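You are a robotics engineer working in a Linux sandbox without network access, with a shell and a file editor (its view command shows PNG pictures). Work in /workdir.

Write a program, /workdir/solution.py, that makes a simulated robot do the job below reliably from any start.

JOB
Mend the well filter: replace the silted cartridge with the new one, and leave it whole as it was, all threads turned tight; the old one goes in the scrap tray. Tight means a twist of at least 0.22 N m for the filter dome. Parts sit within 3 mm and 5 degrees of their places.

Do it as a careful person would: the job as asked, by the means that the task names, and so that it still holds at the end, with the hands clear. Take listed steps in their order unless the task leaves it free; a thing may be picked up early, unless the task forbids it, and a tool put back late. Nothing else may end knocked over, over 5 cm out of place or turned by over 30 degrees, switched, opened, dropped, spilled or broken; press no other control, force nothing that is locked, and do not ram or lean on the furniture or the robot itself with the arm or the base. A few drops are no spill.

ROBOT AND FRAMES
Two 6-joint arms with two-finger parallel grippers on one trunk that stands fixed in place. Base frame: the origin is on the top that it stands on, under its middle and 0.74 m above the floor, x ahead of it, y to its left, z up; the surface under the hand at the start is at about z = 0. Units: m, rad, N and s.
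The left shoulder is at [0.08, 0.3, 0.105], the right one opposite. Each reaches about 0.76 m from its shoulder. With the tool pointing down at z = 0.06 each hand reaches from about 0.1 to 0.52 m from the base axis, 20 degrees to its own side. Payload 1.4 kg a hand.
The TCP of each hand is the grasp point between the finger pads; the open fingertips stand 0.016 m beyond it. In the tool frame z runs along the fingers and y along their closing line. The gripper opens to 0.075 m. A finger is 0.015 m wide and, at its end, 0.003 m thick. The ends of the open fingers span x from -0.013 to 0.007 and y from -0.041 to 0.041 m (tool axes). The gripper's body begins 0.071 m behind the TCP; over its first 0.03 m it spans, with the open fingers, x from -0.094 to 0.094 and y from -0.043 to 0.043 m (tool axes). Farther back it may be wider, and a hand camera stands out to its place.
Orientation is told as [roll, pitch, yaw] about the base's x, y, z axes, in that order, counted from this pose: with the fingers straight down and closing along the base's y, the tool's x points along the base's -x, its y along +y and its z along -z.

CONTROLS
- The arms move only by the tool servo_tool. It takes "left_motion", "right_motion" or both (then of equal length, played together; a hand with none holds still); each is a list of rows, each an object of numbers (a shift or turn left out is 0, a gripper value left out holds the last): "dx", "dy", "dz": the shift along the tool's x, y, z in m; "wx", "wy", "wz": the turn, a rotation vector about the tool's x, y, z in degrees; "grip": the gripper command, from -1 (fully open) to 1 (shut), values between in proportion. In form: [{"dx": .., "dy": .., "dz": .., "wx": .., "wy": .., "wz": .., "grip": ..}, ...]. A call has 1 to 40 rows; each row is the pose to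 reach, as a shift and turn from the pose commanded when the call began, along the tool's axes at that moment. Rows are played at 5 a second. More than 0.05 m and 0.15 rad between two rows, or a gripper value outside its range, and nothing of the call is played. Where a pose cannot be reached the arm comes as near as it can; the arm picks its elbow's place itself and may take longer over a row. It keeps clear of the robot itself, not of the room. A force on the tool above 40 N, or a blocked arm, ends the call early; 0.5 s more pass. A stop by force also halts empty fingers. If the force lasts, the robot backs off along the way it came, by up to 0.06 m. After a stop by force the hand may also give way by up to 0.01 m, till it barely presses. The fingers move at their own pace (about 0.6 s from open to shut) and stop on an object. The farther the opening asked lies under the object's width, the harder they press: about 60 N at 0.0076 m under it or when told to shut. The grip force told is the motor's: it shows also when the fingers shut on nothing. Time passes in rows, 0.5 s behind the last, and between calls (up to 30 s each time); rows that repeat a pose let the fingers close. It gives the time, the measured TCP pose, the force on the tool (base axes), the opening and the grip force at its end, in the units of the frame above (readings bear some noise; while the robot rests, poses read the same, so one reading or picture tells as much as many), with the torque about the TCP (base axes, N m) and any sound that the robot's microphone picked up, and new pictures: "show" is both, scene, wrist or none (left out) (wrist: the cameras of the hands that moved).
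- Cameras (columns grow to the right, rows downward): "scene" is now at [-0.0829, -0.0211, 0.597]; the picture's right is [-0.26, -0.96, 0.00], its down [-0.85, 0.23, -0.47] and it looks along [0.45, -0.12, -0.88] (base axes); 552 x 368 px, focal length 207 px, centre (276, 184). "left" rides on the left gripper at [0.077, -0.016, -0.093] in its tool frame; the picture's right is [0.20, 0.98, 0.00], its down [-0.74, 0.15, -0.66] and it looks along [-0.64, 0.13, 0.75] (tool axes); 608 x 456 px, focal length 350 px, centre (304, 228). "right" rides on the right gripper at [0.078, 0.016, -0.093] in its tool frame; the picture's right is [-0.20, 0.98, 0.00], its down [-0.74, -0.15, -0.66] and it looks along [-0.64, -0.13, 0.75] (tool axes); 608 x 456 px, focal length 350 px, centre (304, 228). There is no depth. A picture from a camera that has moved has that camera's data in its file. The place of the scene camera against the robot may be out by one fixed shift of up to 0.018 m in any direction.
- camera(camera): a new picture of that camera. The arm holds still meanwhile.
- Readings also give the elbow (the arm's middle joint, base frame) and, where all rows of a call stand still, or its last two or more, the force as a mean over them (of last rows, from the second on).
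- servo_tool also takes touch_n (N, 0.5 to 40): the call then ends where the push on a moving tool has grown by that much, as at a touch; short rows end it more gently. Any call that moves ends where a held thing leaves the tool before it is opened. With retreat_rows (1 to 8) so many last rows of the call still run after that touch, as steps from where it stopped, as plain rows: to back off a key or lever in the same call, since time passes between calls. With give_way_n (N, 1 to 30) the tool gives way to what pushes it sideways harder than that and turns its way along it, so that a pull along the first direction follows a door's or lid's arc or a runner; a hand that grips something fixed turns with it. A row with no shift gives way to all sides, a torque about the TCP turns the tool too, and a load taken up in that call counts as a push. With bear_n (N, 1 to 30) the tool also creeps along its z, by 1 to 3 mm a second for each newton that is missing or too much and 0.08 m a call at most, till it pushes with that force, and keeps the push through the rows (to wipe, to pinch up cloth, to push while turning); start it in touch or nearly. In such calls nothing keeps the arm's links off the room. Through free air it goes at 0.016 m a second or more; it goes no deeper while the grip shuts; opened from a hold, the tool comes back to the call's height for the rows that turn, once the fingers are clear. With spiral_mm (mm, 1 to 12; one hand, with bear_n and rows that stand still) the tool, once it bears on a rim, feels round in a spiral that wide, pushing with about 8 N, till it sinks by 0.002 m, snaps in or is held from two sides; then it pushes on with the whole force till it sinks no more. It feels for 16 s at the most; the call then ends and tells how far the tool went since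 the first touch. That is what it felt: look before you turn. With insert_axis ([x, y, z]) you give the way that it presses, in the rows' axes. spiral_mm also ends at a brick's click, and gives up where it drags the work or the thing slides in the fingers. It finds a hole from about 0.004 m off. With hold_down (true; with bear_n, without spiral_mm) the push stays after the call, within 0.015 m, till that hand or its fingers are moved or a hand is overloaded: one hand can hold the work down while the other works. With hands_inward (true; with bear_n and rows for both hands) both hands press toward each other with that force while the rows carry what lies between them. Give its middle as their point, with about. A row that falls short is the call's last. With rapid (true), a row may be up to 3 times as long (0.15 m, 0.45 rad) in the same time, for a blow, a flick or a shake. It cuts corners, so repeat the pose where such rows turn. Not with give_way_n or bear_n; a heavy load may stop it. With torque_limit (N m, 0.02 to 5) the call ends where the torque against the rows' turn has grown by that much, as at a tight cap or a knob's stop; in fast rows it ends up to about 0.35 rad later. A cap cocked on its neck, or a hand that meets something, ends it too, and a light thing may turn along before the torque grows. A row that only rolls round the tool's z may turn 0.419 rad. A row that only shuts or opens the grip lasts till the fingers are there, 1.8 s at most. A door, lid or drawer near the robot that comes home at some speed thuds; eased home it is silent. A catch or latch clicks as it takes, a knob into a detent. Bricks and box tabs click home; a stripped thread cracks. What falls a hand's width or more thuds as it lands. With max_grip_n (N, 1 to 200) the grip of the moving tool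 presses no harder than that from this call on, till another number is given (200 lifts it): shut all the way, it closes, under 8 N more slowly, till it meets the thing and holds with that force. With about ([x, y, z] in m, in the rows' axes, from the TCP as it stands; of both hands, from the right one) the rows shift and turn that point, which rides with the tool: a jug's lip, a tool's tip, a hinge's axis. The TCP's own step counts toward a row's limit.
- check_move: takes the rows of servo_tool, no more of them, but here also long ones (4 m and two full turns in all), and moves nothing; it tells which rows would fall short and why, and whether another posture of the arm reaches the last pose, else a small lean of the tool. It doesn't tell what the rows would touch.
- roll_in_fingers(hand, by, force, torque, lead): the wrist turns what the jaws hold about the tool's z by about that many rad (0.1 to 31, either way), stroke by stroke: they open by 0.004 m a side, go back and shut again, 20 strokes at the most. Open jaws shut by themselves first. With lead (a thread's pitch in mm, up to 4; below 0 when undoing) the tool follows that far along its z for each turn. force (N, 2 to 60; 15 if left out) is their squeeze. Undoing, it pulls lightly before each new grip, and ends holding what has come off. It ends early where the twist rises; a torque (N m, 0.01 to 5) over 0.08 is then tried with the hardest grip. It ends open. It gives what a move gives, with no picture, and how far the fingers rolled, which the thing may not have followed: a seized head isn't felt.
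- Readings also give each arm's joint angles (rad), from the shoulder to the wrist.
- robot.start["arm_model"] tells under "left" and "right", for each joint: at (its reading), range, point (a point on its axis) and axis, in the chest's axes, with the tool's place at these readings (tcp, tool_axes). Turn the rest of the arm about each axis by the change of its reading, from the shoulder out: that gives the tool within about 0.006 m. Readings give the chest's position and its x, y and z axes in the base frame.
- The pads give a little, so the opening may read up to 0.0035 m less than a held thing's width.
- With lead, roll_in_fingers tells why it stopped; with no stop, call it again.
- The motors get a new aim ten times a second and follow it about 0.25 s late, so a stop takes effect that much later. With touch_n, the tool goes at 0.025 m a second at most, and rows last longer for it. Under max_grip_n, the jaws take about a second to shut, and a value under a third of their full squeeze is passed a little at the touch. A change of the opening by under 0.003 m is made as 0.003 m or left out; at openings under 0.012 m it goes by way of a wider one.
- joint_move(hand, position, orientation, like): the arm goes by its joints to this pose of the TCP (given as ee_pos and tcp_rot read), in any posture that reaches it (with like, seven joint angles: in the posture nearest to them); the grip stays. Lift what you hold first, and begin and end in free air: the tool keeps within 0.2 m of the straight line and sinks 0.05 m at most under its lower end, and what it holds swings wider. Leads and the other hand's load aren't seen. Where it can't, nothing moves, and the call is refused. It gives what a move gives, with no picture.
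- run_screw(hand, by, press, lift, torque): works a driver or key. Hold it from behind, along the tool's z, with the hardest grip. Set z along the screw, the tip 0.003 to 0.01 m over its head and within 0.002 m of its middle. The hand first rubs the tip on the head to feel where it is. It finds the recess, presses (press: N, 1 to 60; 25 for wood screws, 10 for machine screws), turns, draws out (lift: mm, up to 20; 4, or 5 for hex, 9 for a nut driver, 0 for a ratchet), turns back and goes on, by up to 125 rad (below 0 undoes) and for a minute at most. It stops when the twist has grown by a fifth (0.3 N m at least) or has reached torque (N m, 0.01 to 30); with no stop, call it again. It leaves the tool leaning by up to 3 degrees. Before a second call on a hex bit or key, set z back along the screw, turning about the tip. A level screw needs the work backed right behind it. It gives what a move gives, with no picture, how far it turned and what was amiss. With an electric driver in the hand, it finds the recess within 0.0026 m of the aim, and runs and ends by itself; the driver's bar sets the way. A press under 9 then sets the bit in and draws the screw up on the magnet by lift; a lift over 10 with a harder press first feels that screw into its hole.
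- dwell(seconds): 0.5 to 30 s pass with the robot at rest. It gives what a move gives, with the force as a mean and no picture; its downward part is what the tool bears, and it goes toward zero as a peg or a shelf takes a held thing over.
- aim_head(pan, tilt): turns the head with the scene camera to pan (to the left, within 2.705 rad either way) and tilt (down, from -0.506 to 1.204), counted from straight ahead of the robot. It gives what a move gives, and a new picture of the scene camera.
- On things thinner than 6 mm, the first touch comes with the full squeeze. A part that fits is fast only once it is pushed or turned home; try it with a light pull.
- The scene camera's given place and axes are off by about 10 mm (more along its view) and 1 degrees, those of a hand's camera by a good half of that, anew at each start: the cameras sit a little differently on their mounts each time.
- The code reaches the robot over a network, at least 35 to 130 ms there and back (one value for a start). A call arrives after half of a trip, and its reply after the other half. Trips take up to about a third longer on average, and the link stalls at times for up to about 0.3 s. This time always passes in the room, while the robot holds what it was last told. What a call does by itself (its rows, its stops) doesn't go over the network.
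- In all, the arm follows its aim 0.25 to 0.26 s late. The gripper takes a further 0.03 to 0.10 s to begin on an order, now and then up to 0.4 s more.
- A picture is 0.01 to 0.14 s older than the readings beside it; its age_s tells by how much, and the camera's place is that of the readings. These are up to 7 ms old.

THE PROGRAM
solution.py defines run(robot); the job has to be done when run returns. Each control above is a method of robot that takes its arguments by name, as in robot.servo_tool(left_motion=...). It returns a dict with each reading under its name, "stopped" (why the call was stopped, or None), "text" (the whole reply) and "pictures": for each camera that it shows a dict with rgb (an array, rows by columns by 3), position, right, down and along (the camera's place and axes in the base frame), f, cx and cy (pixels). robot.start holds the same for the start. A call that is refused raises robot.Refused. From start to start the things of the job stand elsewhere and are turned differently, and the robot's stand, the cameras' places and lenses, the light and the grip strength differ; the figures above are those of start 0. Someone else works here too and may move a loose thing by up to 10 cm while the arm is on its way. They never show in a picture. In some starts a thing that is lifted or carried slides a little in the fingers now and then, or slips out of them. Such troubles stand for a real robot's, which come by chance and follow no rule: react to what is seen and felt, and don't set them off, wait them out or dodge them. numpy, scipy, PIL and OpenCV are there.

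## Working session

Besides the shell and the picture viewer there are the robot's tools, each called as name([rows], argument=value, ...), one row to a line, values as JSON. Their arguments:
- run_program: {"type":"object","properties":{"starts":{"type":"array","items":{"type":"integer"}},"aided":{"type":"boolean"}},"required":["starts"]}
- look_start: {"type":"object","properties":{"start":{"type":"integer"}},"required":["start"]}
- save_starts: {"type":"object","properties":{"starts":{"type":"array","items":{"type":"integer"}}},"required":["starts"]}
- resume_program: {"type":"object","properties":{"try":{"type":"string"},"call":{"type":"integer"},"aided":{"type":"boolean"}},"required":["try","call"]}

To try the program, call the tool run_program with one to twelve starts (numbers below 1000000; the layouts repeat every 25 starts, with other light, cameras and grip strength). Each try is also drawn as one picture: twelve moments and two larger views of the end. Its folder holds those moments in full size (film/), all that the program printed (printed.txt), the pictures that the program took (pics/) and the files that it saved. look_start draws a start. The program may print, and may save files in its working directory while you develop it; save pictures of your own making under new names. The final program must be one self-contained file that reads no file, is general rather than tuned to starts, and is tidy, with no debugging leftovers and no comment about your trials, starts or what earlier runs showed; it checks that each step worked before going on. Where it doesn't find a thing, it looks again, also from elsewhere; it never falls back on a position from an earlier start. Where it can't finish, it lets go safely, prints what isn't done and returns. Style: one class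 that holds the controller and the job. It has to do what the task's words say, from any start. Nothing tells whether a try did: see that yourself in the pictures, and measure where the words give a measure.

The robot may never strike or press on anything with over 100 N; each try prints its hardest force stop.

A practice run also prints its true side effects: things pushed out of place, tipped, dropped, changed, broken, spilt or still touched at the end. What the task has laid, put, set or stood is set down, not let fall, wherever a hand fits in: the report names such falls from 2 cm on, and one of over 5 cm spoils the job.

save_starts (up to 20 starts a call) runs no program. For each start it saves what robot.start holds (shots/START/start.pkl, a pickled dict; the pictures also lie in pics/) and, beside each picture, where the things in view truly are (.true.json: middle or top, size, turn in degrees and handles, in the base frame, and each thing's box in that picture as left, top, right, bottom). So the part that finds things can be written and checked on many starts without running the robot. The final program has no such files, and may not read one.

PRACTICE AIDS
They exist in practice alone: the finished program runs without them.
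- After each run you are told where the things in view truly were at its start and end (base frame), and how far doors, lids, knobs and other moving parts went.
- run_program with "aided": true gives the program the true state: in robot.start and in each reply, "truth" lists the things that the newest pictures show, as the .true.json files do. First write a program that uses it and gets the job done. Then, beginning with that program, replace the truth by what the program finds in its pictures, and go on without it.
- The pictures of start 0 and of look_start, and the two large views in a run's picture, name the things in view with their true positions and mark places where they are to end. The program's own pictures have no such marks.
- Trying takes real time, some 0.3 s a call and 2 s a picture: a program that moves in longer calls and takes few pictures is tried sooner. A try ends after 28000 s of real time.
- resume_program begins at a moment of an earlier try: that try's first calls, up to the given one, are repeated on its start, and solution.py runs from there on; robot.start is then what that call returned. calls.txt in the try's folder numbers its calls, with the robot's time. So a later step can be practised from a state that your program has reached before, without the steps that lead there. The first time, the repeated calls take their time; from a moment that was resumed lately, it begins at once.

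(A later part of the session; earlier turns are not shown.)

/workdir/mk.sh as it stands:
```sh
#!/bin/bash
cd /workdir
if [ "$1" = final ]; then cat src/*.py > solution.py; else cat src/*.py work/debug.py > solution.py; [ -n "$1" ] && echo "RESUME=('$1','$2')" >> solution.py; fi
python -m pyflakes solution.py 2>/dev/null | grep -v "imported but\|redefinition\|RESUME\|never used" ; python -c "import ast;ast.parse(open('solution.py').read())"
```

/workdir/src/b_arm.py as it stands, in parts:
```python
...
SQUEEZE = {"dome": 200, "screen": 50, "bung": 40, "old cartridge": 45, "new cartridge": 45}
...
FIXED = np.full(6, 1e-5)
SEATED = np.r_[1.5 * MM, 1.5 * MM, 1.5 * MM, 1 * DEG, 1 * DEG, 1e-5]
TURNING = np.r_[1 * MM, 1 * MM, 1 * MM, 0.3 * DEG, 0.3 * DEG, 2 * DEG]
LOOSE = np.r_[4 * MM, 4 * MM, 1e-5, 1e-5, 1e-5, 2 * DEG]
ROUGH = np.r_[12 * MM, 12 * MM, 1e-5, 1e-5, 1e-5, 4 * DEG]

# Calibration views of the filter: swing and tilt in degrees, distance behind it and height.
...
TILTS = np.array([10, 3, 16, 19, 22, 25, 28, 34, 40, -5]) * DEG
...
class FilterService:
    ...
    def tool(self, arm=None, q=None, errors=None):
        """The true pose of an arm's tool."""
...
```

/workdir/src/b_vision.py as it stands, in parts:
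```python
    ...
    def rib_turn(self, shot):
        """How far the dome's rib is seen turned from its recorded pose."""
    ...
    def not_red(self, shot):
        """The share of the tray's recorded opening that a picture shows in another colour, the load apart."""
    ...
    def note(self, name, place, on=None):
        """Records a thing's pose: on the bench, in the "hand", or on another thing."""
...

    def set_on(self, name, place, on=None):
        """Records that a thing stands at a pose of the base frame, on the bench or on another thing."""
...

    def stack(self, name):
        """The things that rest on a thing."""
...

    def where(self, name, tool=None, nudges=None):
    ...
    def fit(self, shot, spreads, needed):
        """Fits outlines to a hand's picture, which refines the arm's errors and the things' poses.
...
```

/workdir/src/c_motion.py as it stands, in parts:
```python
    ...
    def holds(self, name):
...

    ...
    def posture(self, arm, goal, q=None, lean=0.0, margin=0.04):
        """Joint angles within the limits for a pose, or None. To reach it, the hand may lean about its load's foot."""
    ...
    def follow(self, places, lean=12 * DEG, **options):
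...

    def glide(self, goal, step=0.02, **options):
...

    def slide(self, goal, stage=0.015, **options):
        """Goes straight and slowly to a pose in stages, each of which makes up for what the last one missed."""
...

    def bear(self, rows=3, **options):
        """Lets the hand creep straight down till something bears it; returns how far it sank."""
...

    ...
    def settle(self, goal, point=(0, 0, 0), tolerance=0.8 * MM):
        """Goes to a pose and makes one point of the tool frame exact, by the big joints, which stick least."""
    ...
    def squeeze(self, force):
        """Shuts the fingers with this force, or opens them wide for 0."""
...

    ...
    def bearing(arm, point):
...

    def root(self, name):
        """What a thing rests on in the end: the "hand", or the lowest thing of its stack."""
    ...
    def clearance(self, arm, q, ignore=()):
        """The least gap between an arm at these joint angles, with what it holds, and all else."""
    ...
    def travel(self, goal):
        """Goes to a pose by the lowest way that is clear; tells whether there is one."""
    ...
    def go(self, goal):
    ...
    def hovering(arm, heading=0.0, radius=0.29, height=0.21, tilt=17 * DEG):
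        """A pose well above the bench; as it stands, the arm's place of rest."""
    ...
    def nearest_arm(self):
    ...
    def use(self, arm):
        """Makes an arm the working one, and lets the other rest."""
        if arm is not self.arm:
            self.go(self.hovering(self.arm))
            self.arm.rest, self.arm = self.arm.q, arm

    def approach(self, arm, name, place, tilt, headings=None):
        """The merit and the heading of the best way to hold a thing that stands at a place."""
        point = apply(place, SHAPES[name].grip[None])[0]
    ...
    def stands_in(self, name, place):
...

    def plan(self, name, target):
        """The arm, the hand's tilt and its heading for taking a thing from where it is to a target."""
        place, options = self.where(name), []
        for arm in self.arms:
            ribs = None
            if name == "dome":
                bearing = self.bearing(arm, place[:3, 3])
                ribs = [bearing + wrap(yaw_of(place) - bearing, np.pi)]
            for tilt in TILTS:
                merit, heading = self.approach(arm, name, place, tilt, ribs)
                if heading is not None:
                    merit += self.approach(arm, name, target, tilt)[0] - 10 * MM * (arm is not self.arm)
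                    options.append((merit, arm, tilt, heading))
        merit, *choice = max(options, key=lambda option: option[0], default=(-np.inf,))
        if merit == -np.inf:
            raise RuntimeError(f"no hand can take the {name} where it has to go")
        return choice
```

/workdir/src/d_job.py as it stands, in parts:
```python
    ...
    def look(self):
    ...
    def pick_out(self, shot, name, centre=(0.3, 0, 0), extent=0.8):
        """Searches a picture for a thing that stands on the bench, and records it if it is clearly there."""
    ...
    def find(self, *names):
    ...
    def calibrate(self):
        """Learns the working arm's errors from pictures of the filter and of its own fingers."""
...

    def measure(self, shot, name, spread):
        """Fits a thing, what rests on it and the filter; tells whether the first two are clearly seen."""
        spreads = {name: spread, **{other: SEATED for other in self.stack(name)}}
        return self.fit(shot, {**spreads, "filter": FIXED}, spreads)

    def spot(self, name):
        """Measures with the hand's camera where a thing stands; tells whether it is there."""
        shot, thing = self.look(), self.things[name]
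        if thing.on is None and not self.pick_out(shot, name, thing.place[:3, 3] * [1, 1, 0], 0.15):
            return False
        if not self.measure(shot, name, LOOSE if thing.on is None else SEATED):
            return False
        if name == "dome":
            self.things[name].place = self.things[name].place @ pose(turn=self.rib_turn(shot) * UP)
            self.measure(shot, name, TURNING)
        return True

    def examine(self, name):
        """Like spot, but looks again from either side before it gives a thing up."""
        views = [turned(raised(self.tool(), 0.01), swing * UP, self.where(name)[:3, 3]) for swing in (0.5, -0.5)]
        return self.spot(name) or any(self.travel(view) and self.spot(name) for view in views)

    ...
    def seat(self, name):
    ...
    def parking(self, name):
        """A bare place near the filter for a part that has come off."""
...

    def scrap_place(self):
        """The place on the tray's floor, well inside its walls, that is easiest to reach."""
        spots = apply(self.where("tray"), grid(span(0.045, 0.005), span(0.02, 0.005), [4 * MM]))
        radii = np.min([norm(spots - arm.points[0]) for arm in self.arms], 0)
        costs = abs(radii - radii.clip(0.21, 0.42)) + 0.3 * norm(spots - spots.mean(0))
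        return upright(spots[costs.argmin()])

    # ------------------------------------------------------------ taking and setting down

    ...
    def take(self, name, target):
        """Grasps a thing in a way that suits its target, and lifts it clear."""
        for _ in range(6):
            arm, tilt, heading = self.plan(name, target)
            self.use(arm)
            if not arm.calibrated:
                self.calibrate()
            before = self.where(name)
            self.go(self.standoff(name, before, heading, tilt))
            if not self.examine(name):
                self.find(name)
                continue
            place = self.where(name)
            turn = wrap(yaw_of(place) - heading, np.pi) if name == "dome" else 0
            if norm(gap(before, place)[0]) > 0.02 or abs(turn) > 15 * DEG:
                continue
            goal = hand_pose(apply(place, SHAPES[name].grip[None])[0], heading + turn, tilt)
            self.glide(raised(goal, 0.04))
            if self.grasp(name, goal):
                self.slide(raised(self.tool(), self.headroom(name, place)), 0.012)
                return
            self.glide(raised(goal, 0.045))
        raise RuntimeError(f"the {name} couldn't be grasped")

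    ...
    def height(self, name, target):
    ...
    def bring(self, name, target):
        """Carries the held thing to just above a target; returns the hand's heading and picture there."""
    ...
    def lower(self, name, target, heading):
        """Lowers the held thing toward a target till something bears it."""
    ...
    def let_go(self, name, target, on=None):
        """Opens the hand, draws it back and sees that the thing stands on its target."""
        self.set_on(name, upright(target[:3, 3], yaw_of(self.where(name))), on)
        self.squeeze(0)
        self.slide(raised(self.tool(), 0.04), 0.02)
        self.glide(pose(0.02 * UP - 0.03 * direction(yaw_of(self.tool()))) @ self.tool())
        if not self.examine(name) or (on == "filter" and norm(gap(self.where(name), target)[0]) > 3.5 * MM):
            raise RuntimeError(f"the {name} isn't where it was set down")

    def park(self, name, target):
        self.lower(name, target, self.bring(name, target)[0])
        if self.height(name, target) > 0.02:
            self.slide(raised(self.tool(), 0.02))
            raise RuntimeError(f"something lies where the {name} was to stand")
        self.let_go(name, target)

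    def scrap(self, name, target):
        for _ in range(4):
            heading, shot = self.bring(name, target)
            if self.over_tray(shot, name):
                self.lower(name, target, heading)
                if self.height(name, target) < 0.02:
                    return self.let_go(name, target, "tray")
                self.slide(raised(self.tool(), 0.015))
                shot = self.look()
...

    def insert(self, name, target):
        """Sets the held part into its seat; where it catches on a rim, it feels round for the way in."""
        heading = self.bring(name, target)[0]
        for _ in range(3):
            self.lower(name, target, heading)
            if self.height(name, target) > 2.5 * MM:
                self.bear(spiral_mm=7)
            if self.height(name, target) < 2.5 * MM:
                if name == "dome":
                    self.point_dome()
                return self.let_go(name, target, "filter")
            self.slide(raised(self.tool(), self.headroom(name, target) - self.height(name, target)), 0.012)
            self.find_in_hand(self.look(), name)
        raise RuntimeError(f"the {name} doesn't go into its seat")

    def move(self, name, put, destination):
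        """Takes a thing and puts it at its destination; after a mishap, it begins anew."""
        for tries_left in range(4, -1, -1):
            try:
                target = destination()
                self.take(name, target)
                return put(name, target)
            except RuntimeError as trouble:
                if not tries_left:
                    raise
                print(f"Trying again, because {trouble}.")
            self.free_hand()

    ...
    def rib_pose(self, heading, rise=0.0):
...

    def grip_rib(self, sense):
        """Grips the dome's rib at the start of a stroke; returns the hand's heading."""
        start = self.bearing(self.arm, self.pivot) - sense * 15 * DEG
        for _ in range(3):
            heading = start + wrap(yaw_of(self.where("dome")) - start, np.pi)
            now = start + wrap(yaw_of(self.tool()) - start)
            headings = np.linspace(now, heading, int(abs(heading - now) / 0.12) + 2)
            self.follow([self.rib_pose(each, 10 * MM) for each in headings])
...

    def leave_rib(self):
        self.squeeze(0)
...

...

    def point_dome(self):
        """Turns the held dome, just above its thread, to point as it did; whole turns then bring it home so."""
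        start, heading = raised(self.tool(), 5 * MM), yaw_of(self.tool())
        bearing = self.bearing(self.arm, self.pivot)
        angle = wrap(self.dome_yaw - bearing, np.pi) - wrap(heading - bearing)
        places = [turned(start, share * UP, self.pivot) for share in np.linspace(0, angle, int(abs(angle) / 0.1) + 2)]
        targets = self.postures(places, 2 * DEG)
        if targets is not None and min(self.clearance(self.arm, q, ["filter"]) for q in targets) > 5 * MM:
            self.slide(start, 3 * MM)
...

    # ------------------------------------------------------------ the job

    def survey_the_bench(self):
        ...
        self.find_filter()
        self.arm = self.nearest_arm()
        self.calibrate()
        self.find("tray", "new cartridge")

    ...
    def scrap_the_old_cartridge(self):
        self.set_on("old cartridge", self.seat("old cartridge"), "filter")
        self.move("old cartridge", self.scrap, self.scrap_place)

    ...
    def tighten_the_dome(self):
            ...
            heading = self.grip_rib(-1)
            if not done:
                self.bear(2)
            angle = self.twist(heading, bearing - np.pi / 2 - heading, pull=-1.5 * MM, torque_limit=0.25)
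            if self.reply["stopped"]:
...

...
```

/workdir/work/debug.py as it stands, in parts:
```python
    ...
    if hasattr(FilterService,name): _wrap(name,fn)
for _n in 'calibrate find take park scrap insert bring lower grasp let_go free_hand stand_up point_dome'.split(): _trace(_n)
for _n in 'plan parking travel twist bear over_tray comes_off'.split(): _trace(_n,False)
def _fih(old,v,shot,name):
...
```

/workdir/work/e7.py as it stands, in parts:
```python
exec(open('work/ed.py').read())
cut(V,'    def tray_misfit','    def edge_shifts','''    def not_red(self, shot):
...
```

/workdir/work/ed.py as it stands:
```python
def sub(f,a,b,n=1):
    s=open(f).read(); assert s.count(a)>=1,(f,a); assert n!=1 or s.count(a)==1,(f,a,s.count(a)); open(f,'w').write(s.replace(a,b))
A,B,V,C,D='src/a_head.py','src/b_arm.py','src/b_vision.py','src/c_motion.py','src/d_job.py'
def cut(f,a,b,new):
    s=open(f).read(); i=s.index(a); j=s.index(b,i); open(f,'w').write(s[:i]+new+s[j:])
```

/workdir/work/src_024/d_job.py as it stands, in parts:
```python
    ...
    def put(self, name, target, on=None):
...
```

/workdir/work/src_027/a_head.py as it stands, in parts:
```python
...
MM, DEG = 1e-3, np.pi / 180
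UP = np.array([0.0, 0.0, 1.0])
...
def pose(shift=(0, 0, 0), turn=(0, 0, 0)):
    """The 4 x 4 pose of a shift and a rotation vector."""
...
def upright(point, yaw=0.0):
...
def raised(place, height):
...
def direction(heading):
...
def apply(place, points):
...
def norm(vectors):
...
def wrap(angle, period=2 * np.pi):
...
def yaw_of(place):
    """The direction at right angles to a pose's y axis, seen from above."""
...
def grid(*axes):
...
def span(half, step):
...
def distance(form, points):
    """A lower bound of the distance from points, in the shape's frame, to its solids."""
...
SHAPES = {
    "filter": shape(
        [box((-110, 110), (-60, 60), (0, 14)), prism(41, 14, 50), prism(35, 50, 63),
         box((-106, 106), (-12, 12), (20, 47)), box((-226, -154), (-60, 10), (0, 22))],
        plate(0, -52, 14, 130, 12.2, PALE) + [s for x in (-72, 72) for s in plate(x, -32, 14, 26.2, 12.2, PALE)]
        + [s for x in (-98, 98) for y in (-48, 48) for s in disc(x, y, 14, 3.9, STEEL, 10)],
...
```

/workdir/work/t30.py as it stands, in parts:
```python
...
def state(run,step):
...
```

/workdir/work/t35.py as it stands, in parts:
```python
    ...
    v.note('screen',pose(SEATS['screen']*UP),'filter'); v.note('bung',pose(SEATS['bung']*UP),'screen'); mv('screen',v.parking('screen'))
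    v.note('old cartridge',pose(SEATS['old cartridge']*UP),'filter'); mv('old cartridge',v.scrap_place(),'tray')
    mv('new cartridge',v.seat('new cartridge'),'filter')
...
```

```bash
cd /workdir; cat > work/e8.py <<'EOF'
exec(open('work/ed.py').read())
cut(D,'    def measure(self','    def examine','''    def measure(self, shot, name, spread):
        """Fits a thing, what rests on it and the filter; tells whether it is seen, a screen with its bung."""
        spreads = {name: spread, **{other: SEATED for other in self.stack(name)}, "filter": FIXED}
        return self.fit(shot, spreads, [name, "bung"] if name == "screen" else [name])

    def spot(self, name):
        """Measures with the hand's camera where a thing stands; tells whether it is there."""
        shot, thing = self.look(), self.things[name]
        if thing.on is None and not self.pick_out(shot, name, thing.place[:3, 3] * [1, 1, 0], 0.15):
            return False
        if not self.measure(shot, name, LOOSE if thing.on is None else SEATED):
            self.things[name] = thing
            return False
        if name == "dome":
            self.things[name].place = self.things[name].place @ pose(turn=self.rib_turn(shot) * UP)
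            self.measure(shot, name, TURNING)
        return True

''')
cut(D,'    def scrap_place','    # ------------------------------------------------------------ taking','''    def tray_floor(self):
        """The place on the tray's floor, well inside its walls, that is easiest to reach."""
        spots = apply(self.where("tray"), grid(span(0.045, 0.005), span(0.02, 0.005), [4 * MM]))
        radii = np.min([norm(spots - arm.points[0]) for arm in self.arms], 0)
        costs = abs(radii - radii.clip(0.21, 0.42)) + 0.3 * norm(spots - spots.mean(0))
        return upright(spots[costs.argmin()])

    def scrap_place(self):
        """Measures the tray; returns where the old cartridge is to stand, or None if it has fallen in already."""
        for _ in range(3):
            self.use(self.plan("old cartridge", self.tray_floor())[0])
            centre = self.where("tray")[:3, 3]
            radius = np.clip(norm((centre - self.arm.points[0])[:2]) - 0.1, 0.18, 0.4)
            self.go(self.hovering(self.arm, self.bearing(self.arm, centre), radius, 0.14, 8 * DEG))
            if self.examine("tray"):
                fallen_in = self.root("old cartridge") != "filter" and self.not_red(self.look()) > 0.1
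                return None if fallen_in else self.tray_floor()
            self.find("tray")
        raise RuntimeError("the tray can't be made out")

''')
sub(D,"""            self.use(arm)
            if not arm.calibrated:
                self.calibrate()
""","""            self.use(arm)
""")
sub(C,"""            self.arm.rest, self.arm = self.arm.q, arm
""","""            self.arm.rest, self.arm = self.arm.q, arm
        if not arm.calibrated:
            self.calibrate()
""")
sub(C,'"""Makes an arm the working one, and lets the other rest."""','"""Makes an arm the working one, calibrated, and lets the other rest."""')
sub(D,"self.glide(pose(0.02 * UP - 0.03 * direction(yaw_of(self.tool()))) @ self.tool())","self.glide(pose(0.02 * UP - 0.03 * direction(yaw_of(self.tool()))) @ self.tool(), lean=25 * DEG)")
cut(D,'    def park(self','    def insert','''    def park(self, name, target):
        """Sets the held thing down on the bench or in the tray."""
        heading, shot = self.bring(name, target)
        on = "tray" if self.stands_in("tray", target) else None
        if on:
            self.fit(shot, {"tray": LOOSE}, [])
            if self.not_red(shot) > 0.08:
                raise RuntimeError("the tray isn't where it was")
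        self.lower(name, target, heading)
        if self.height(name, target) > 0.02:
            self.slide(raised(self.tool(), 0.02))
            raise RuntimeError(f"something lies where the {name} was to stand")
        self.let_go(name, target, on)

''')
sub(D,"""                if name == "dome":
                    self.point_dome()
""","")
sub(D,'''                target = destination()
                self.take(name, target)
                return put(name, target)
''','''                target = destination()
                if target is not None:
                    self.take(name, target)
                    put(name, target)
                return
''')
sub(D,'self.move("old cartridge", self.scrap, self.scrap_place)','self.move("old cartridge", self.park, self.scrap_place)')
cut(D,'    def grip_rib','    def leave_rib','''    def stroke_start(self, yaw, sense):
        """Of the hand's two headings for a rib at this yaw, the one within the wrist's half turn."""
        middle = self.bearing(self.arm, self.pivot) - sense * 15 * DEG
        return middle + wrap(yaw - middle, np.pi)

    def roll_to(self, heading, rise):
        """Turns the hand about the filter's axis, a little above the rib's place."""
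        now = yaw_of(self.tool())
        now = self.bearing(self.arm, self.pivot) + wrap(now - self.bearing(self.arm, self.pivot))
        self.follow([self.rib_pose(each, rise) for each in np.linspace(now, heading, int(abs(heading - now) / 0.12) + 2)])

    def grip_rib(self, sense):
        """Grips the dome's rib at the start of a stroke; returns the hand's heading."""
        for _ in range(3):
            heading = self.stroke_start(yaw_of(self.where("dome")), sense)
            self.roll_to(heading, 10 * MM)
            if self.spot("dome"):
                heading += wrap(yaw_of(self.where("dome")) - heading, np.pi)
                self.settle(self.rib_pose(heading), tolerance=1.2 * MM)
                self.squeeze(SQUEEZE["dome"])
                if self.holds("dome"):
                    return heading
                self.leave_rib()
        raise RuntimeError("the dome's rib couldn't be gripped")

''')
sub(D,'''        now = yaw_of(self.tool())
        now = self.bearing(self.arm, self.pivot) + wrap(now - self.bearing(self.arm, self.pivot))
        self.follow([self.rib_pose(each, rise) for each in np.linspace(now, heading, int(abs(heading - now) / 0.12) + 2)])
''','''        bearing = self.bearing(self.arm, self.pivot)
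        now = bearing + wrap(yaw_of(self.tool()) - bearing)
        headings = np.linspace(now, heading, int(abs(heading - now) / 0.12) + 2)
        self.follow([self.rib_pose(each, rise) for each in headings])
''')
cut(D,'    def point_dome','    # ------------------------------------------------------------ the job','''    def start_thread(self):
        """Presses the gripped dome onto its thread pointing as it did, so that whole turns bring it home so."""
        heading = self.stroke_start(self.dome_yaw, -1)
        self.slide(raised(self.tool(), 5 * MM), 3 * MM)
        self.roll_to(heading, 5 * MM)
        self.settle(self.rib_pose(heading, 2 * MM))
        self.bear()
        return heading

''')
sub(D,"""            if not done:
                self.bear(2)
""","""            if not done:
                heading = self.start_thread()
""")
sub(D,"""        self.arm = self.nearest_arm()
        self.calibrate()
""","""        self.arm = self.nearest_arm()
        self.calibrate()
""")
sub(B,"ROUGH = np.r_[12 * MM, 12 * MM, 1e-5, 1e-5, 1e-5, 4 * DEG]\n","")
sub('work/debug.py',"stand_up point_dome","stand_up start_thread scrap_place")
sub('work/debug.py',"bear over_tray","bear not_red")
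EOF
python work/e8.py; ./mk.sh; sed -i 's/v.scrap_place()/v.tray_floor()/' work/t35.py
cat > work/t54.py <<'EOF'
exec(open('work/t30.py').read())
import re
for run in sys.argv[1:]:
    log=open(f'runs/{run}/log.txt').read(); old=re.findall(r"parking -> @\[(.*)\]",log); out=[]
    for k,(step,name) in enumerate((('set_the_dome_aside','dome'),('set_the_screen_aside','screen'))):
        v=state(run,step); nx=state(run,'set_the_screen_aside' if k==0 else 'scrap_the_old_cartridge'); v.overviews=nx.overviews; v.overlook=lambda:v.overviews[-1]
        if k: v.set_on('screen',v.seat('screen'),'filter')
        try: p=v.parking(name)[:3,3]*1e3; out.append(f"{name} {p.round()} was {old[k]}")
        except RuntimeError as e: out.append(str(e))
    v=state(run,'scrap_the_old_cartridge'); v.set_on('old cartridge',v.seat('old cartridge'),'filter'); a=v.plan('old cartridge',v.tray_floor())[0]
    if a is not v.arm: v.arm.q=v.arm.rest=v.posture(v.arm,v.hovering(v.arm),lean=.4); v.arm=a
    c=v.where('tray')[:3,3]; r=np.clip(norm((c-a.points[0])[:2])-.1,.18,.4); got=[]; v.play=lambda t:got.append(t[-1]) or True
    ok=v.travel(v.hovering(a,v.bearing(a,c),r,.14,8*DEG)); 
    print(run[4:],*out,a.side,round(r,2),ok,ok and (round(np.degrees(np.arccos(-v.tool(a,got[0])[2,2]))),round(v.clearance(a,got[0])*1e3)))
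EOF
export OMP_NUM_THREADS=1; python work/t54.py $(cd runs; ls -d 028*) > work/o1.txt &  python work/t54.py $(cd runs; ls -d 027* | grep -v 65) > work/o2.txt; wait; cat work/o1.txt work/o2.txt
```

```text
start77 dome [137.  12.   0.] was 137.2  12.1   0.  screen [ 70. 113.   0.] was  56.3 128.1   0.  right 0.37 True (8, 71)
start78 dome [160.  -8.   0.] was 160.1  -8.1   0.  screen [288. -77.   0.] was 288.4 -77.1   0.  right 0.4 True (8, 68)
start79 dome [305. 408.   0.] was 305.4 408.4   0.  screen [231.  27.   0.] was 230.8  27.3   0.  left 0.37 True (8, 68)
start82 dome [188.  20.   0.] was 187.8  20.    0.  screen [ 385. -320.    0.] was  385.  -319.8    0.  right 0.4 True (8, 63)
start85 dome [211.   3.   0.] was 211.3   2.8   0.  screen [ 263. -366.    0.] was  263.1 -365.6    0.  right 0.32 True (8, 77)
start88 dome [ 304. -422.    0.] was  304.2 -422.3    0.  screen [144.  71.   0.] was 144.5  71.4   0.  right 0.4 True (8, 54)
start89 dome [ 349. -327.    0.] was 169.3  28.5   0.  screen [ 335. -313.    0.] was  334.6 -313.1    0.  right 0.35 True (8, 58)
start90 dome [486. 222.   0.] was 486.4 221.9   0.  screen [373. 138.   0.] was 372.5 138.    0.  left 0.18 True (8, 39)
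start91 dome [100.  91.   0.] was 100.   91.1   0.  screen [304. 408.   0.] was 304.3 408.4   0.  right 0.18 True (8, 30)
start96 dome [356. 401.   0.] was 356.  401.3   0.  screen [143. 116.   0.] was 142.8 116.1   0.  right 0.18 True (8, 30)
start97 dome [322. 434.   0.] was 322.  434.4   0.  screen [146. -27.   0.] was 145.7 -27.    0.  right 0.18 True (8, 30)
start99 dome [344. 300.   0.] was 344.3 299.8   0.  screen [362. 460.   0.] was 362.2 460.1   0.  right 0.18 True (8, 30)
start52 dome [141.  22.   0.] was 141.2  21.6   0.  screen [ -85. -121.    0.] was  -84.6 -120.5    0.  right 0.36 True (8, 60)
start54 dome [216.  30.   0.] was 215.9  29.6   0.  screen [322. 363.   0.] was 322.2 362.9   0.  left 0.35 True (8, 61)
start57 dome [190.   3.   0.] was 190.3   3.3   0.  screen [ 370. -353.    0.] was  369.5 -352.6    0.  right 0.4 True (8, 61)
start60 dome [ 277. -411.    0.] was 226.1 -14.    0.  screen [324. -86.   0.] was 324.1 -86.    0.  right 0.31 True (8, 76)
start63 dome [ 298. -404.    0.] was  297.5 -404.2    0.  screen [162.  50.   0.] was 162.   50.2   0.  right 0.4 True (8, 54)
start64 dome [ 349. -326.    0.] was  349.2 -325.8    0.  screen [180.  35.   0.] was 179.5  34.8   0.  right 0.39 True (9, 59)
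start66 dome [327. 298.   0.] was 326.8 298.4   0.  screen [346. 138.   0.] was 346.4 138.4   0.  right 0.18 True (8, 30)
start68 dome [ 327. -356.    0.] was  327.1 -355.7    0.  screen [180.   1.   0.] was 179.9   1.5   0.  right 0.37 True (8, 61)
start71 dome [94. 99.  0.] was 94.3 99.1  0.  screen [315. 399.   0.] was 315.1 398.5   0.  right 0.18 True (8, 30)
start72 dome [318. 429.   0.] was 317.6 429.5   0.  screen [97. 90.  0.] was 96.6 90.1  0.  right 0.18 True (8, 30)
start74 dome [341. 277.   0.] was 340.7 277.4   0.  screen [323. 438.   0.] was 322.8 437.6   0.  right 0.18 True (8, 30)
```

```bash
cd /workdir; cat > work/t55.py <<'EOF'
exec(open('work/t30.py').read())
rng=np.random.default_rng(1)
for run in sys.argv[1:]:
    out=[]
    for step,name in ('refit_the_dome','dome'),('fit_the_new_cartridge','new cartridge'),('refit_the_screen','screen'):
        try: v=state(run,step)
        except: continue
        P=v.where(name); o=''
        for k in range(5):
            for _ in range(50):
                p=P[:3,3]+rng.uniform(.04,.1)*direction(rng.uniform(0,7))
                if min(distance(SHAPES[x],apply(np.linalg.inv(v.where(x)),p[None]+.01*UP))[0] for x in v.things if x!=name and v.things[x].on is None)>SHAPES[name].radius+.01 and min(norm(p[:2]-a.points[0][:2]) for a in v.arms)>.12: break
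            v.note(name,upright(p,rng.uniform(0,7)))
            try: v.plan(name,v.seat(name)); o+='.'
            except RuntimeError:
                try: v.plan(name,P); o+='h'
                except RuntimeError: o+='X'
                o+=f"({min(norm(p[:2]-a.points[0][:2]) for a in v.arms):.2f}"+(f",{wrap(yaw_of(v.where(name))-v.bearing(v.arm,p),np.pi)/DEG:.0f}" if name=='dome' else '')+')'
        out.append(name[:3]+' '+o)
    print(run[4:],*out,flush=True)
EOF
export OMP_NUM_THREADS=1; python work/t55.py $(cd runs; ls -d 028*) > work/o1.txt &  python work/t55.py $(cd runs; ls -d 027* | grep -v 65) > work/o2.txt; wait; cat work/o1.txt work/o2.txt
```

```text
start77 dom X(0.30,-9).h(0.26,-51).h(0.30,56) new ..... scr .....
start78 dom ..... new ..... scr .....
start79 dom ..... new ..... scr .....
start82 dom ..h(0.25,88).. new ..... scr .....
start85 dom ..... new ..... scr .....
start88
start89 dom h(0.23,89)...h(0.31,81) new ..... scr .....
start90 dom ....X(0.43,-84) new ..... scr .....
start91 dom ..... new ..... scr .....
start96 dom ..... new ...X(0.28). scr .....
start97 dom ..... new ..... scr .....
start99 dom ..... new ..... scr .....
start52 dom ..h(0.25,-50).. new ..... scr ..X(0.30)..
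start54 dom ..... new ..... scr .....
start57 dom ..... new ..... scr .....
start60 dom ..... new ..... scr .....
start63 dom ...h(0.20,8). new ..... scr .....
start64 dom ..... new ..... scr .....
start66 dom ..... new ..... scr .....
start68 dom ..... new ..... scr .....
start71 new ...X(0.29). scr .....
start72
start74 dom ..... new .X(0.30)... scr .....
```

```bash
cd /workdir; cat > work/e9.py <<'EOF'
exec(open('work/ed.py').read())
s=open(C).read(); i=s.index('    def plan(self')
open(C,'w').write(s[:i]+'''    def grips(self, name, target):
        """The ways to take a thing from where it is to a target: merit, arm, the hand's tilt and its heading."""
        place, options = self.where(name), []
        for arm in self.arms:
            bearing = self.bearing(arm, place[:3, 3])
            ribs = [bearing + wrap(yaw_of(place) - bearing, np.pi)] if name == "dome" else None
            for tilt in TILTS:
                merit, heading = self.approach(arm, name, place, tilt, ribs)
                if heading is not None:
                    merit += self.approach(arm, name, target, tilt)[0] - 10 * MM * (arm is not self.arm)
                    options.append((merit, arm, tilt, heading))
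        return [option for option in options if option[0] > -np.inf]

    def plan(self, name, target):
        options = self.grips(name, target)
        if not options:
            raise RuntimeError(f"no hand can take the {name} where it has to go")
        return max(options, key=lambda option: option[0])[1:]
''')
sub(D,'''                if target is not None:
                    self.take(name, target)
                    put(name, target)
                return
''','''                if target is None:
                    return
                if not self.grips(name, target):
                    halfway = self.parking(name)
                    self.take(name, halfway)
                    self.park(name, halfway)
                self.take(name, target)
                return put(name, target)
''')
sub(D,'"""Takes a thing and puts it at its destination; after a mishap, it begins anew."""','"""Takes a thing to its destination, by way of the bench if one grip won\'t do; a mishap begins it anew."""')
EOF
python work/e9.py; ./mk.sh
```

```text
(no output)
```

run_program(starts=[113,103,116,102,104,114,115,122,110,100,121,101], aided=true)

```text
start 113: the program ran to its end; ended at 643 s after 351 calls; force stops 0; side effects: none; picture: runs/031_start113/film.png
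truly, at the start (base frame, m): new cartridge middle [0.438, -0.327, 0.035], turned 163.0 degrees; wire screen middle [0.283, -0.212, 0.071], turned -45.0 degrees; filter dome middle [0.283, -0.212, 0.102], turned -39.0 degrees; leaflet middle [0.475, -0.101, 0.133], turned -50.0 degrees; scrap tray middle [0.573, -0.474, 0.018], turned -45.0 degrees
truly, at the end (base frame, m): wire screen middle [0.283, -0.213, 0.071], turned -47.0 degrees; filter dome middle [0.283, -0.212, 0.102], turned -39.0 degrees; silted cartridge middle [0.526, -0.456, 0.039], turned -83.0 degrees; leaflet middle [0.475, -0.101, 0.133], turned -50.0 degrees; scrap tray middle [0.573, -0.474, 0.018], turned -45.0 degrees
calls 351 real 897

start 103: the program ran to its end; ended at 631 s after 333 calls; force stops 0; side effects: none; picture: runs/031_start103/film.png
truly, at the start (base frame, m): new cartridge middle [0.274, -0.411, 0.035], turned 109.0 degrees; wire screen middle [0.212, -0.212, 0.071], turned -45.0 degrees; filter dome middle [0.212, -0.212, 0.102], turned -45.0 degrees; scrap top [0.502, -0.474, 0.004], turned -45.0 degrees; leaflet middle [0.582, -0.171, 0.133], turned -57.0 degrees; scrap tray middle [0.502, -0.474, 0.018], turned -45.0 degrees
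truly, at the end (base frame, m): wire screen middle [0.213, -0.211, 0.071], turned -48.0 degrees; filter dome middle [0.212, -0.212, 0.102], turned 134.0 degrees; silted cartridge middle [0.47, -0.461, 0.039], turned -158.0 degrees; leaflet middle [0.582, -0.171, 0.133], turned -57.0 degrees; scrap tray middle [0.502, -0.474, 0.018], turned -45.0 degrees
calls 333 real 990

start 116: the program ran to its end; ended at 665 s after 379 calls; force stops 0; side effects: none; picture: runs/031_start116/film.png
truly, at the start (base frame, m): new cartridge middle [0.224, -0.141, 0.035], turned 113.0 degrees; wire screen middle [0.25, 0.1, 0.071], turned -90.0 degrees; filter dome middle [0.25, 0.1, 0.102], turned -90.0 degrees; scrap top [0.27, -0.29, 0.004], turned -90.0 degrees; scrap tray middle [0.27, -0.29, 0.018], turned -90.0 degrees; leaflet middle [0.598, 0.035, 0.133], turned -99.0 degrees; seal grease box middle [0.665, -0.64, 0.028], turned -75.0 degrees
truly, at the end (base frame, m): new cartridge middle [0.25, 0.1, 0.063], turned 137.0 degrees; wire screen middle [0.25, 0.1, 0.071], turned -90.0 degrees; filter dome middle [0.25, 0.1, 0.102], turned -92.0 degrees; silted cartridge middle [0.268, -0.289, 0.039], turned -124.0 degrees; scrap top [0.27, -0.29, 0.004], turned -90.0 degrees; scrap tray middle [0.27, -0.29, 0.018], turned -90.0 degrees; leaflet middle [0.598, 0.035, 0.133], turned -99.0 degrees
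calls 379 real 931

start 102: the program ran to its end; ended at 724 s after 394 calls; force stops 0; side effects: none; picture: runs/031_start102/film.png
truly, at the start (base frame, m): new cartridge middle [0.355, -0.348, 0.035], turned 86.0 degrees; wire screen middle [0.212, -0.212, 0.071], turned -45.0 degrees; filter dome middle [0.212, -0.212, 0.102], turned -45.0 degrees; scrap top [0.502, -0.474, 0.004], turned -45.0 degrees; leaflet middle [0.464, -0.139, 0.133], turned -39.0 degrees; scrap tray middle [0.502, -0.474, 0.018], turned -45.0 degrees
truly, at the end (base frame, m): wire screen middle [0.213, -0.212, 0.07], turned 9.0 degrees; filter dome middle [0.212, -0.212, 0.102], turned 136.0 degrees; silted cartridge middle [0.451, -0.449, 0.039], turned -126.0 degrees; leaflet middle [0.464, -0.139, 0.133], turned -39.0 degrees; scrap tray middle [0.502, -0.474, 0.018], turned -45.0 degrees
calls 394 real 1090

start 104: the program ran to its end; ended at 638 s after 343 calls; force stops 0; side effects: none; picture: runs/031_start104/film.png
truly, at the start (base frame, m): new cartridge middle [0.334, 0.124, 0.035], turned 77.0 degrees; wire screen middle [0.212, 0.212, 0.071], turned 45.0 degrees; filter dome middle [0.212, 0.212, 0.102], turned 45.0 degrees; scrap top [0.474, 0.502, 0.004], turned 45.0 degrees; scrap tray middle [0.474, 0.502, 0.018], turned 45.0 degrees
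truly, at the end (base frame, m): wire screen middle [0.214, 0.212, 0.07], turned 46.0 degrees; filter dome middle [0.212, 0.212, 0.102], turned -134.0 degrees; silted cartridge middle [0.429, 0.486, 0.039], turned 65.0 degrees; scrap top [0.474, 0.502, 0.004], turned 45.0 degrees; scrap tray middle [0.474, 0.502, 0.018], turned 45.0 degrees; leaflet middle [-0.015, 0.505, 0.133], turned 48.0 degrees
calls 343 real 912

start 114: the program ran to its end; ended at 622 s after 344 calls; force stops 0; side effects: none; picture: runs/031_start114/film.png
truly, at the start (base frame, m): new cartridge middle [0.239, -0.369, 0.035], turned 46.0 degrees; wire screen middle [0.247, -0.177, 0.071], turned -45.0 degrees; filter dome middle [0.247, -0.177, 0.102], turned -45.0 degrees; scrap top [0.537, -0.438, 0.004], turned -45.0 degrees; scrap tray middle [0.537, -0.438, 0.018], turned -45.0 degrees; leaflet middle [0.584, -0.111, 0.133], turned -37.0 degrees
truly, at the end (base frame, m): wire screen middle [0.249, -0.175, 0.07], turned -42.0 degrees; filter dome middle [0.247, -0.177, 0.102], turned 127.0 degrees; silted cartridge middle [0.489, -0.419, 0.039], turned -95.0 degrees; scrap tray middle [0.537, -0.438, 0.018], turned -45.0 degrees; leaflet middle [0.584, -0.111, 0.133], turned -37.0 degrees
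calls 344 real 894

start 115: the program ran to its end; ended at 664 s after 364 calls; force stops 0; side effects: none; picture: runs/031_start115/film.png
truly, at the start (base frame, m): new cartridge middle [0.319, 0.386, 0.035], turned 40.0 degrees; wire screen middle [0.389, 0.318, 0.071], turned -135.0 degrees; sealing bung middle [0.389, 0.318, 0.106], turned -135.0 degrees; filter dome middle [0.389, 0.318, 0.102], turned -135.0 degrees; silted cartridge middle [0.389, 0.318, 0.063], turned -135.0 degrees; scrap top [0.214, 0.1, 0.004], turned 126.0 degrees; scrap tray middle [0.214, 0.1, 0.018], turned 126.0 degrees; leaflet middle [0.569, 0.02, 0.133], turned -148.0 degrees
truly, at the end (base frame, m): new cartridge middle [0.388, 0.319, 0.063], turned 11.0 degrees; wire screen middle [0.387, 0.318, 0.07], turned -135.0 degrees; filter dome middle [0.389, 0.318, 0.102], turned 9.0 degrees; silted cartridge middle [0.212, 0.103, 0.039], turned 160.0 degrees; leaflet middle [0.569, 0.02, 0.133], turned -148.0 degrees; scrap tray middle [0.214, 0.1, 0.018], turned 126.0 degrees
calls 364 real 974

start 122: the program ran to its end; ended at 682 s after 373 calls; force stops 0; side effects: none; picture: runs/031_start122/film.png
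truly, at the start (base frame, m): new cartridge middle [0.324, 0.051, 0.035], turned 137.0 degrees; wire screen middle [0.2, 0.15, 0.071], turned -90.0 degrees; filter dome middle [0.2, 0.15, 0.102], turned -90.0 degrees; scrap top [0.22, -0.24, 0.004], turned -90.0 degrees; leaflet middle [0.517, 0.148, 0.133], turned -79.0 degrees; scrap tray middle [0.22, -0.24, 0.018], turned -90.0 degrees; seal grease box middle [0.615, -0.59, 0.028], turned -75.0 degrees
truly, at the end (base frame, m): wire screen middle [0.201, 0.149, 0.071], turned -90.0 degrees; filter dome middle [0.2, 0.15, 0.102], turned -90.0 degrees; silted cartridge middle [0.24, -0.178, 0.039], turned -163.0 degrees; scrap top [0.22, -0.24, 0.004], turned -90.0 degrees; scrap tray middle [0.22, -0.24, 0.018], turned -90.0 degrees; leaflet middle [0.517, 0.148, 0.133], turned -79.0 degrees; seal grease box middle [0.615, -0.59, 0.028], turned -75.0 degrees
Trying again, because the tray can't be made out.
calls 373 real 970

start 110: the program ran to its end; ended at 614 s after 356 calls; force stops 0; side effects: none; picture: runs/031_start110/film.png
truly, at the start (base frame, m): new cartridge middle [0.386, -0.152, 0.035], turned -138.0 degrees; wire screen middle [0.283, -0.212, 0.071], turned -45.0 degrees; filter dome middle [0.283, -0.212, 0.102], turned -41.0 degrees; scrap top [0.429, -0.431, 0.004], turned -54.0 degrees; scrap tray middle [0.429, -0.431, 0.018], turned -54.0 degrees; leaflet middle [0.555, -0.002, 0.133], turned -45.0 degrees
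truly, at the end (base frame, m): wire screen middle [0.283, -0.212, 0.07], turned -44.0 degrees; filter dome middle [0.283, -0.212, 0.102], turned -43.0 degrees; silted cartridge middle [0.428, -0.432, 0.039], turned -86.0 degrees; scrap top [0.429, -0.431, 0.004], turned -55.0 degrees; scrap tray middle [0.429, -0.431, 0.018], turned -55.0 degrees; leaflet middle [0.555, -0.002, 0.133], turned -45.0 degrees
calls 356 real 888

start 100: the program ran to its end; ended at 672 s after 357 calls; force stops 0; side effects: none; picture: runs/031_start100/film.png
truly, at the start (base frame, m): new cartridge middle [0.073, -0.091, 0.035], turned -170.0 degrees; wire screen middle [0.25, 0.1, 0.071], turned -90.0 degrees; filter dome middle [0.25, 0.1, 0.102], turned -90.0 degrees; scrap top [0.27, -0.29, 0.004], turned -90.0 degrees; scrap tray middle [0.27, -0.29, 0.018], turned -90.0 degrees; leaflet middle [0.568, 0.021, 0.133], turned -106.0 degrees; seal grease box middle [0.665, -0.64, 0.028], turned -75.0 degrees
truly, at the end (base frame, m): wire screen middle [0.25, 0.1, 0.07], turned -90.0 degrees; filter dome middle [0.25, 0.1, 0.102], turned -91.0 degrees; silted cartridge middle [0.27, -0.29, 0.039], turned -119.0 degrees; scrap top [0.27, -0.29, 0.004], turned -90.0 degrees; scrap tray middle [0.27, -0.29, 0.018], turned -90.0 degrees; leaflet middle [0.568, 0.021, 0.133], turned -106.0 degrees
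calls 357 real 915

start 121: the program ran to its end; ended at 652 s after 356 calls; force stops 0; side effects: none; picture: runs/031_start121/film.png
truly, at the start (base frame, m): new cartridge middle [0.124, -0.012, 0.035], turned 46.0 degrees; wire screen middle [0.25, 0.1, 0.071], turned -90.0 degrees; filter dome middle [0.25, 0.1, 0.102], turned -90.0 degrees; scrap top [0.27, -0.29, 0.004], turned -90.0 degrees; scrap tray middle [0.27, -0.29, 0.018], turned -90.0 degrees; leaflet middle [0.536, 0.077, 0.133], turned -85.0 degrees; seal grease box middle [0.665, -0.64, 0.028], turned -75.0 degrees
truly, at the end (base frame, m): wire screen middle [0.252, 0.101, 0.07], turned -114.0 degrees; filter dome middle [0.25, 0.1, 0.102], turned -106.0 degrees; silted cartridge middle [0.275, -0.291, 0.039], turned -124.0 degrees; scrap top [0.27, -0.29, 0.004], turned -90.0 degrees; scrap tray middle [0.27, -0.29, 0.018], turned -90.0 degrees; leaflet middle [0.536, 0.077, 0.133], turned -85.0 degrees
calls 356 real 910

start 101: the program ran to its end; ended at 226 s after 117 calls; force stops 0; side effects: none; picture: runs/031_start101/film.png
truly, at the start (base frame, m): new cartridge middle [0.409, -0.229, 0.035], turned 39.0 degrees; wire screen middle [0.247, -0.177, 0.071], turned -45.0 degrees; filter dome middle [0.247, -0.177, 0.102], turned -45.0 degrees; scrap top [0.537, -0.438, 0.004], turned -45.0 degrees; scrap tray middle [0.537, -0.438, 0.018], turned -45.0 degrees; leaflet middle [0.532, -0.028, 0.133], turned -37.0 degrees
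truly, at the end (base frame, m): new cartridge middle [0.409, -0.229, 0.035], turned 39.0 degrees; wire screen middle [0.246, -0.178, 0.071], turned -45.0 degrees; filter dome middle [0.247, -0.177, 0.111], turned 46.0 degrees; scrap top [0.537, -0.438, 0.004], turned -45.0 degrees; scrap tray middle [0.537, -0.438, 0.018], turned -45.0 degrees; leaflet middle [0.532, -0.028, 0.133], turned -37.0 degrees
Trying again, because the dome slipped out of the fingers.
Trying again, because no hand can take the dome where it has to go.
Trying again, because no hand can take the dome where it has to go.
Trying again, because no hand can take the dome where it has to go.
Stopped, because no hand can take the dome where it has to go. Not done: set the dome aside, set the screen aside, scrap the old cartridge, fit the new cartridge, refit the screen, refit the dome, tighten the dome
calls 117 real 308
```

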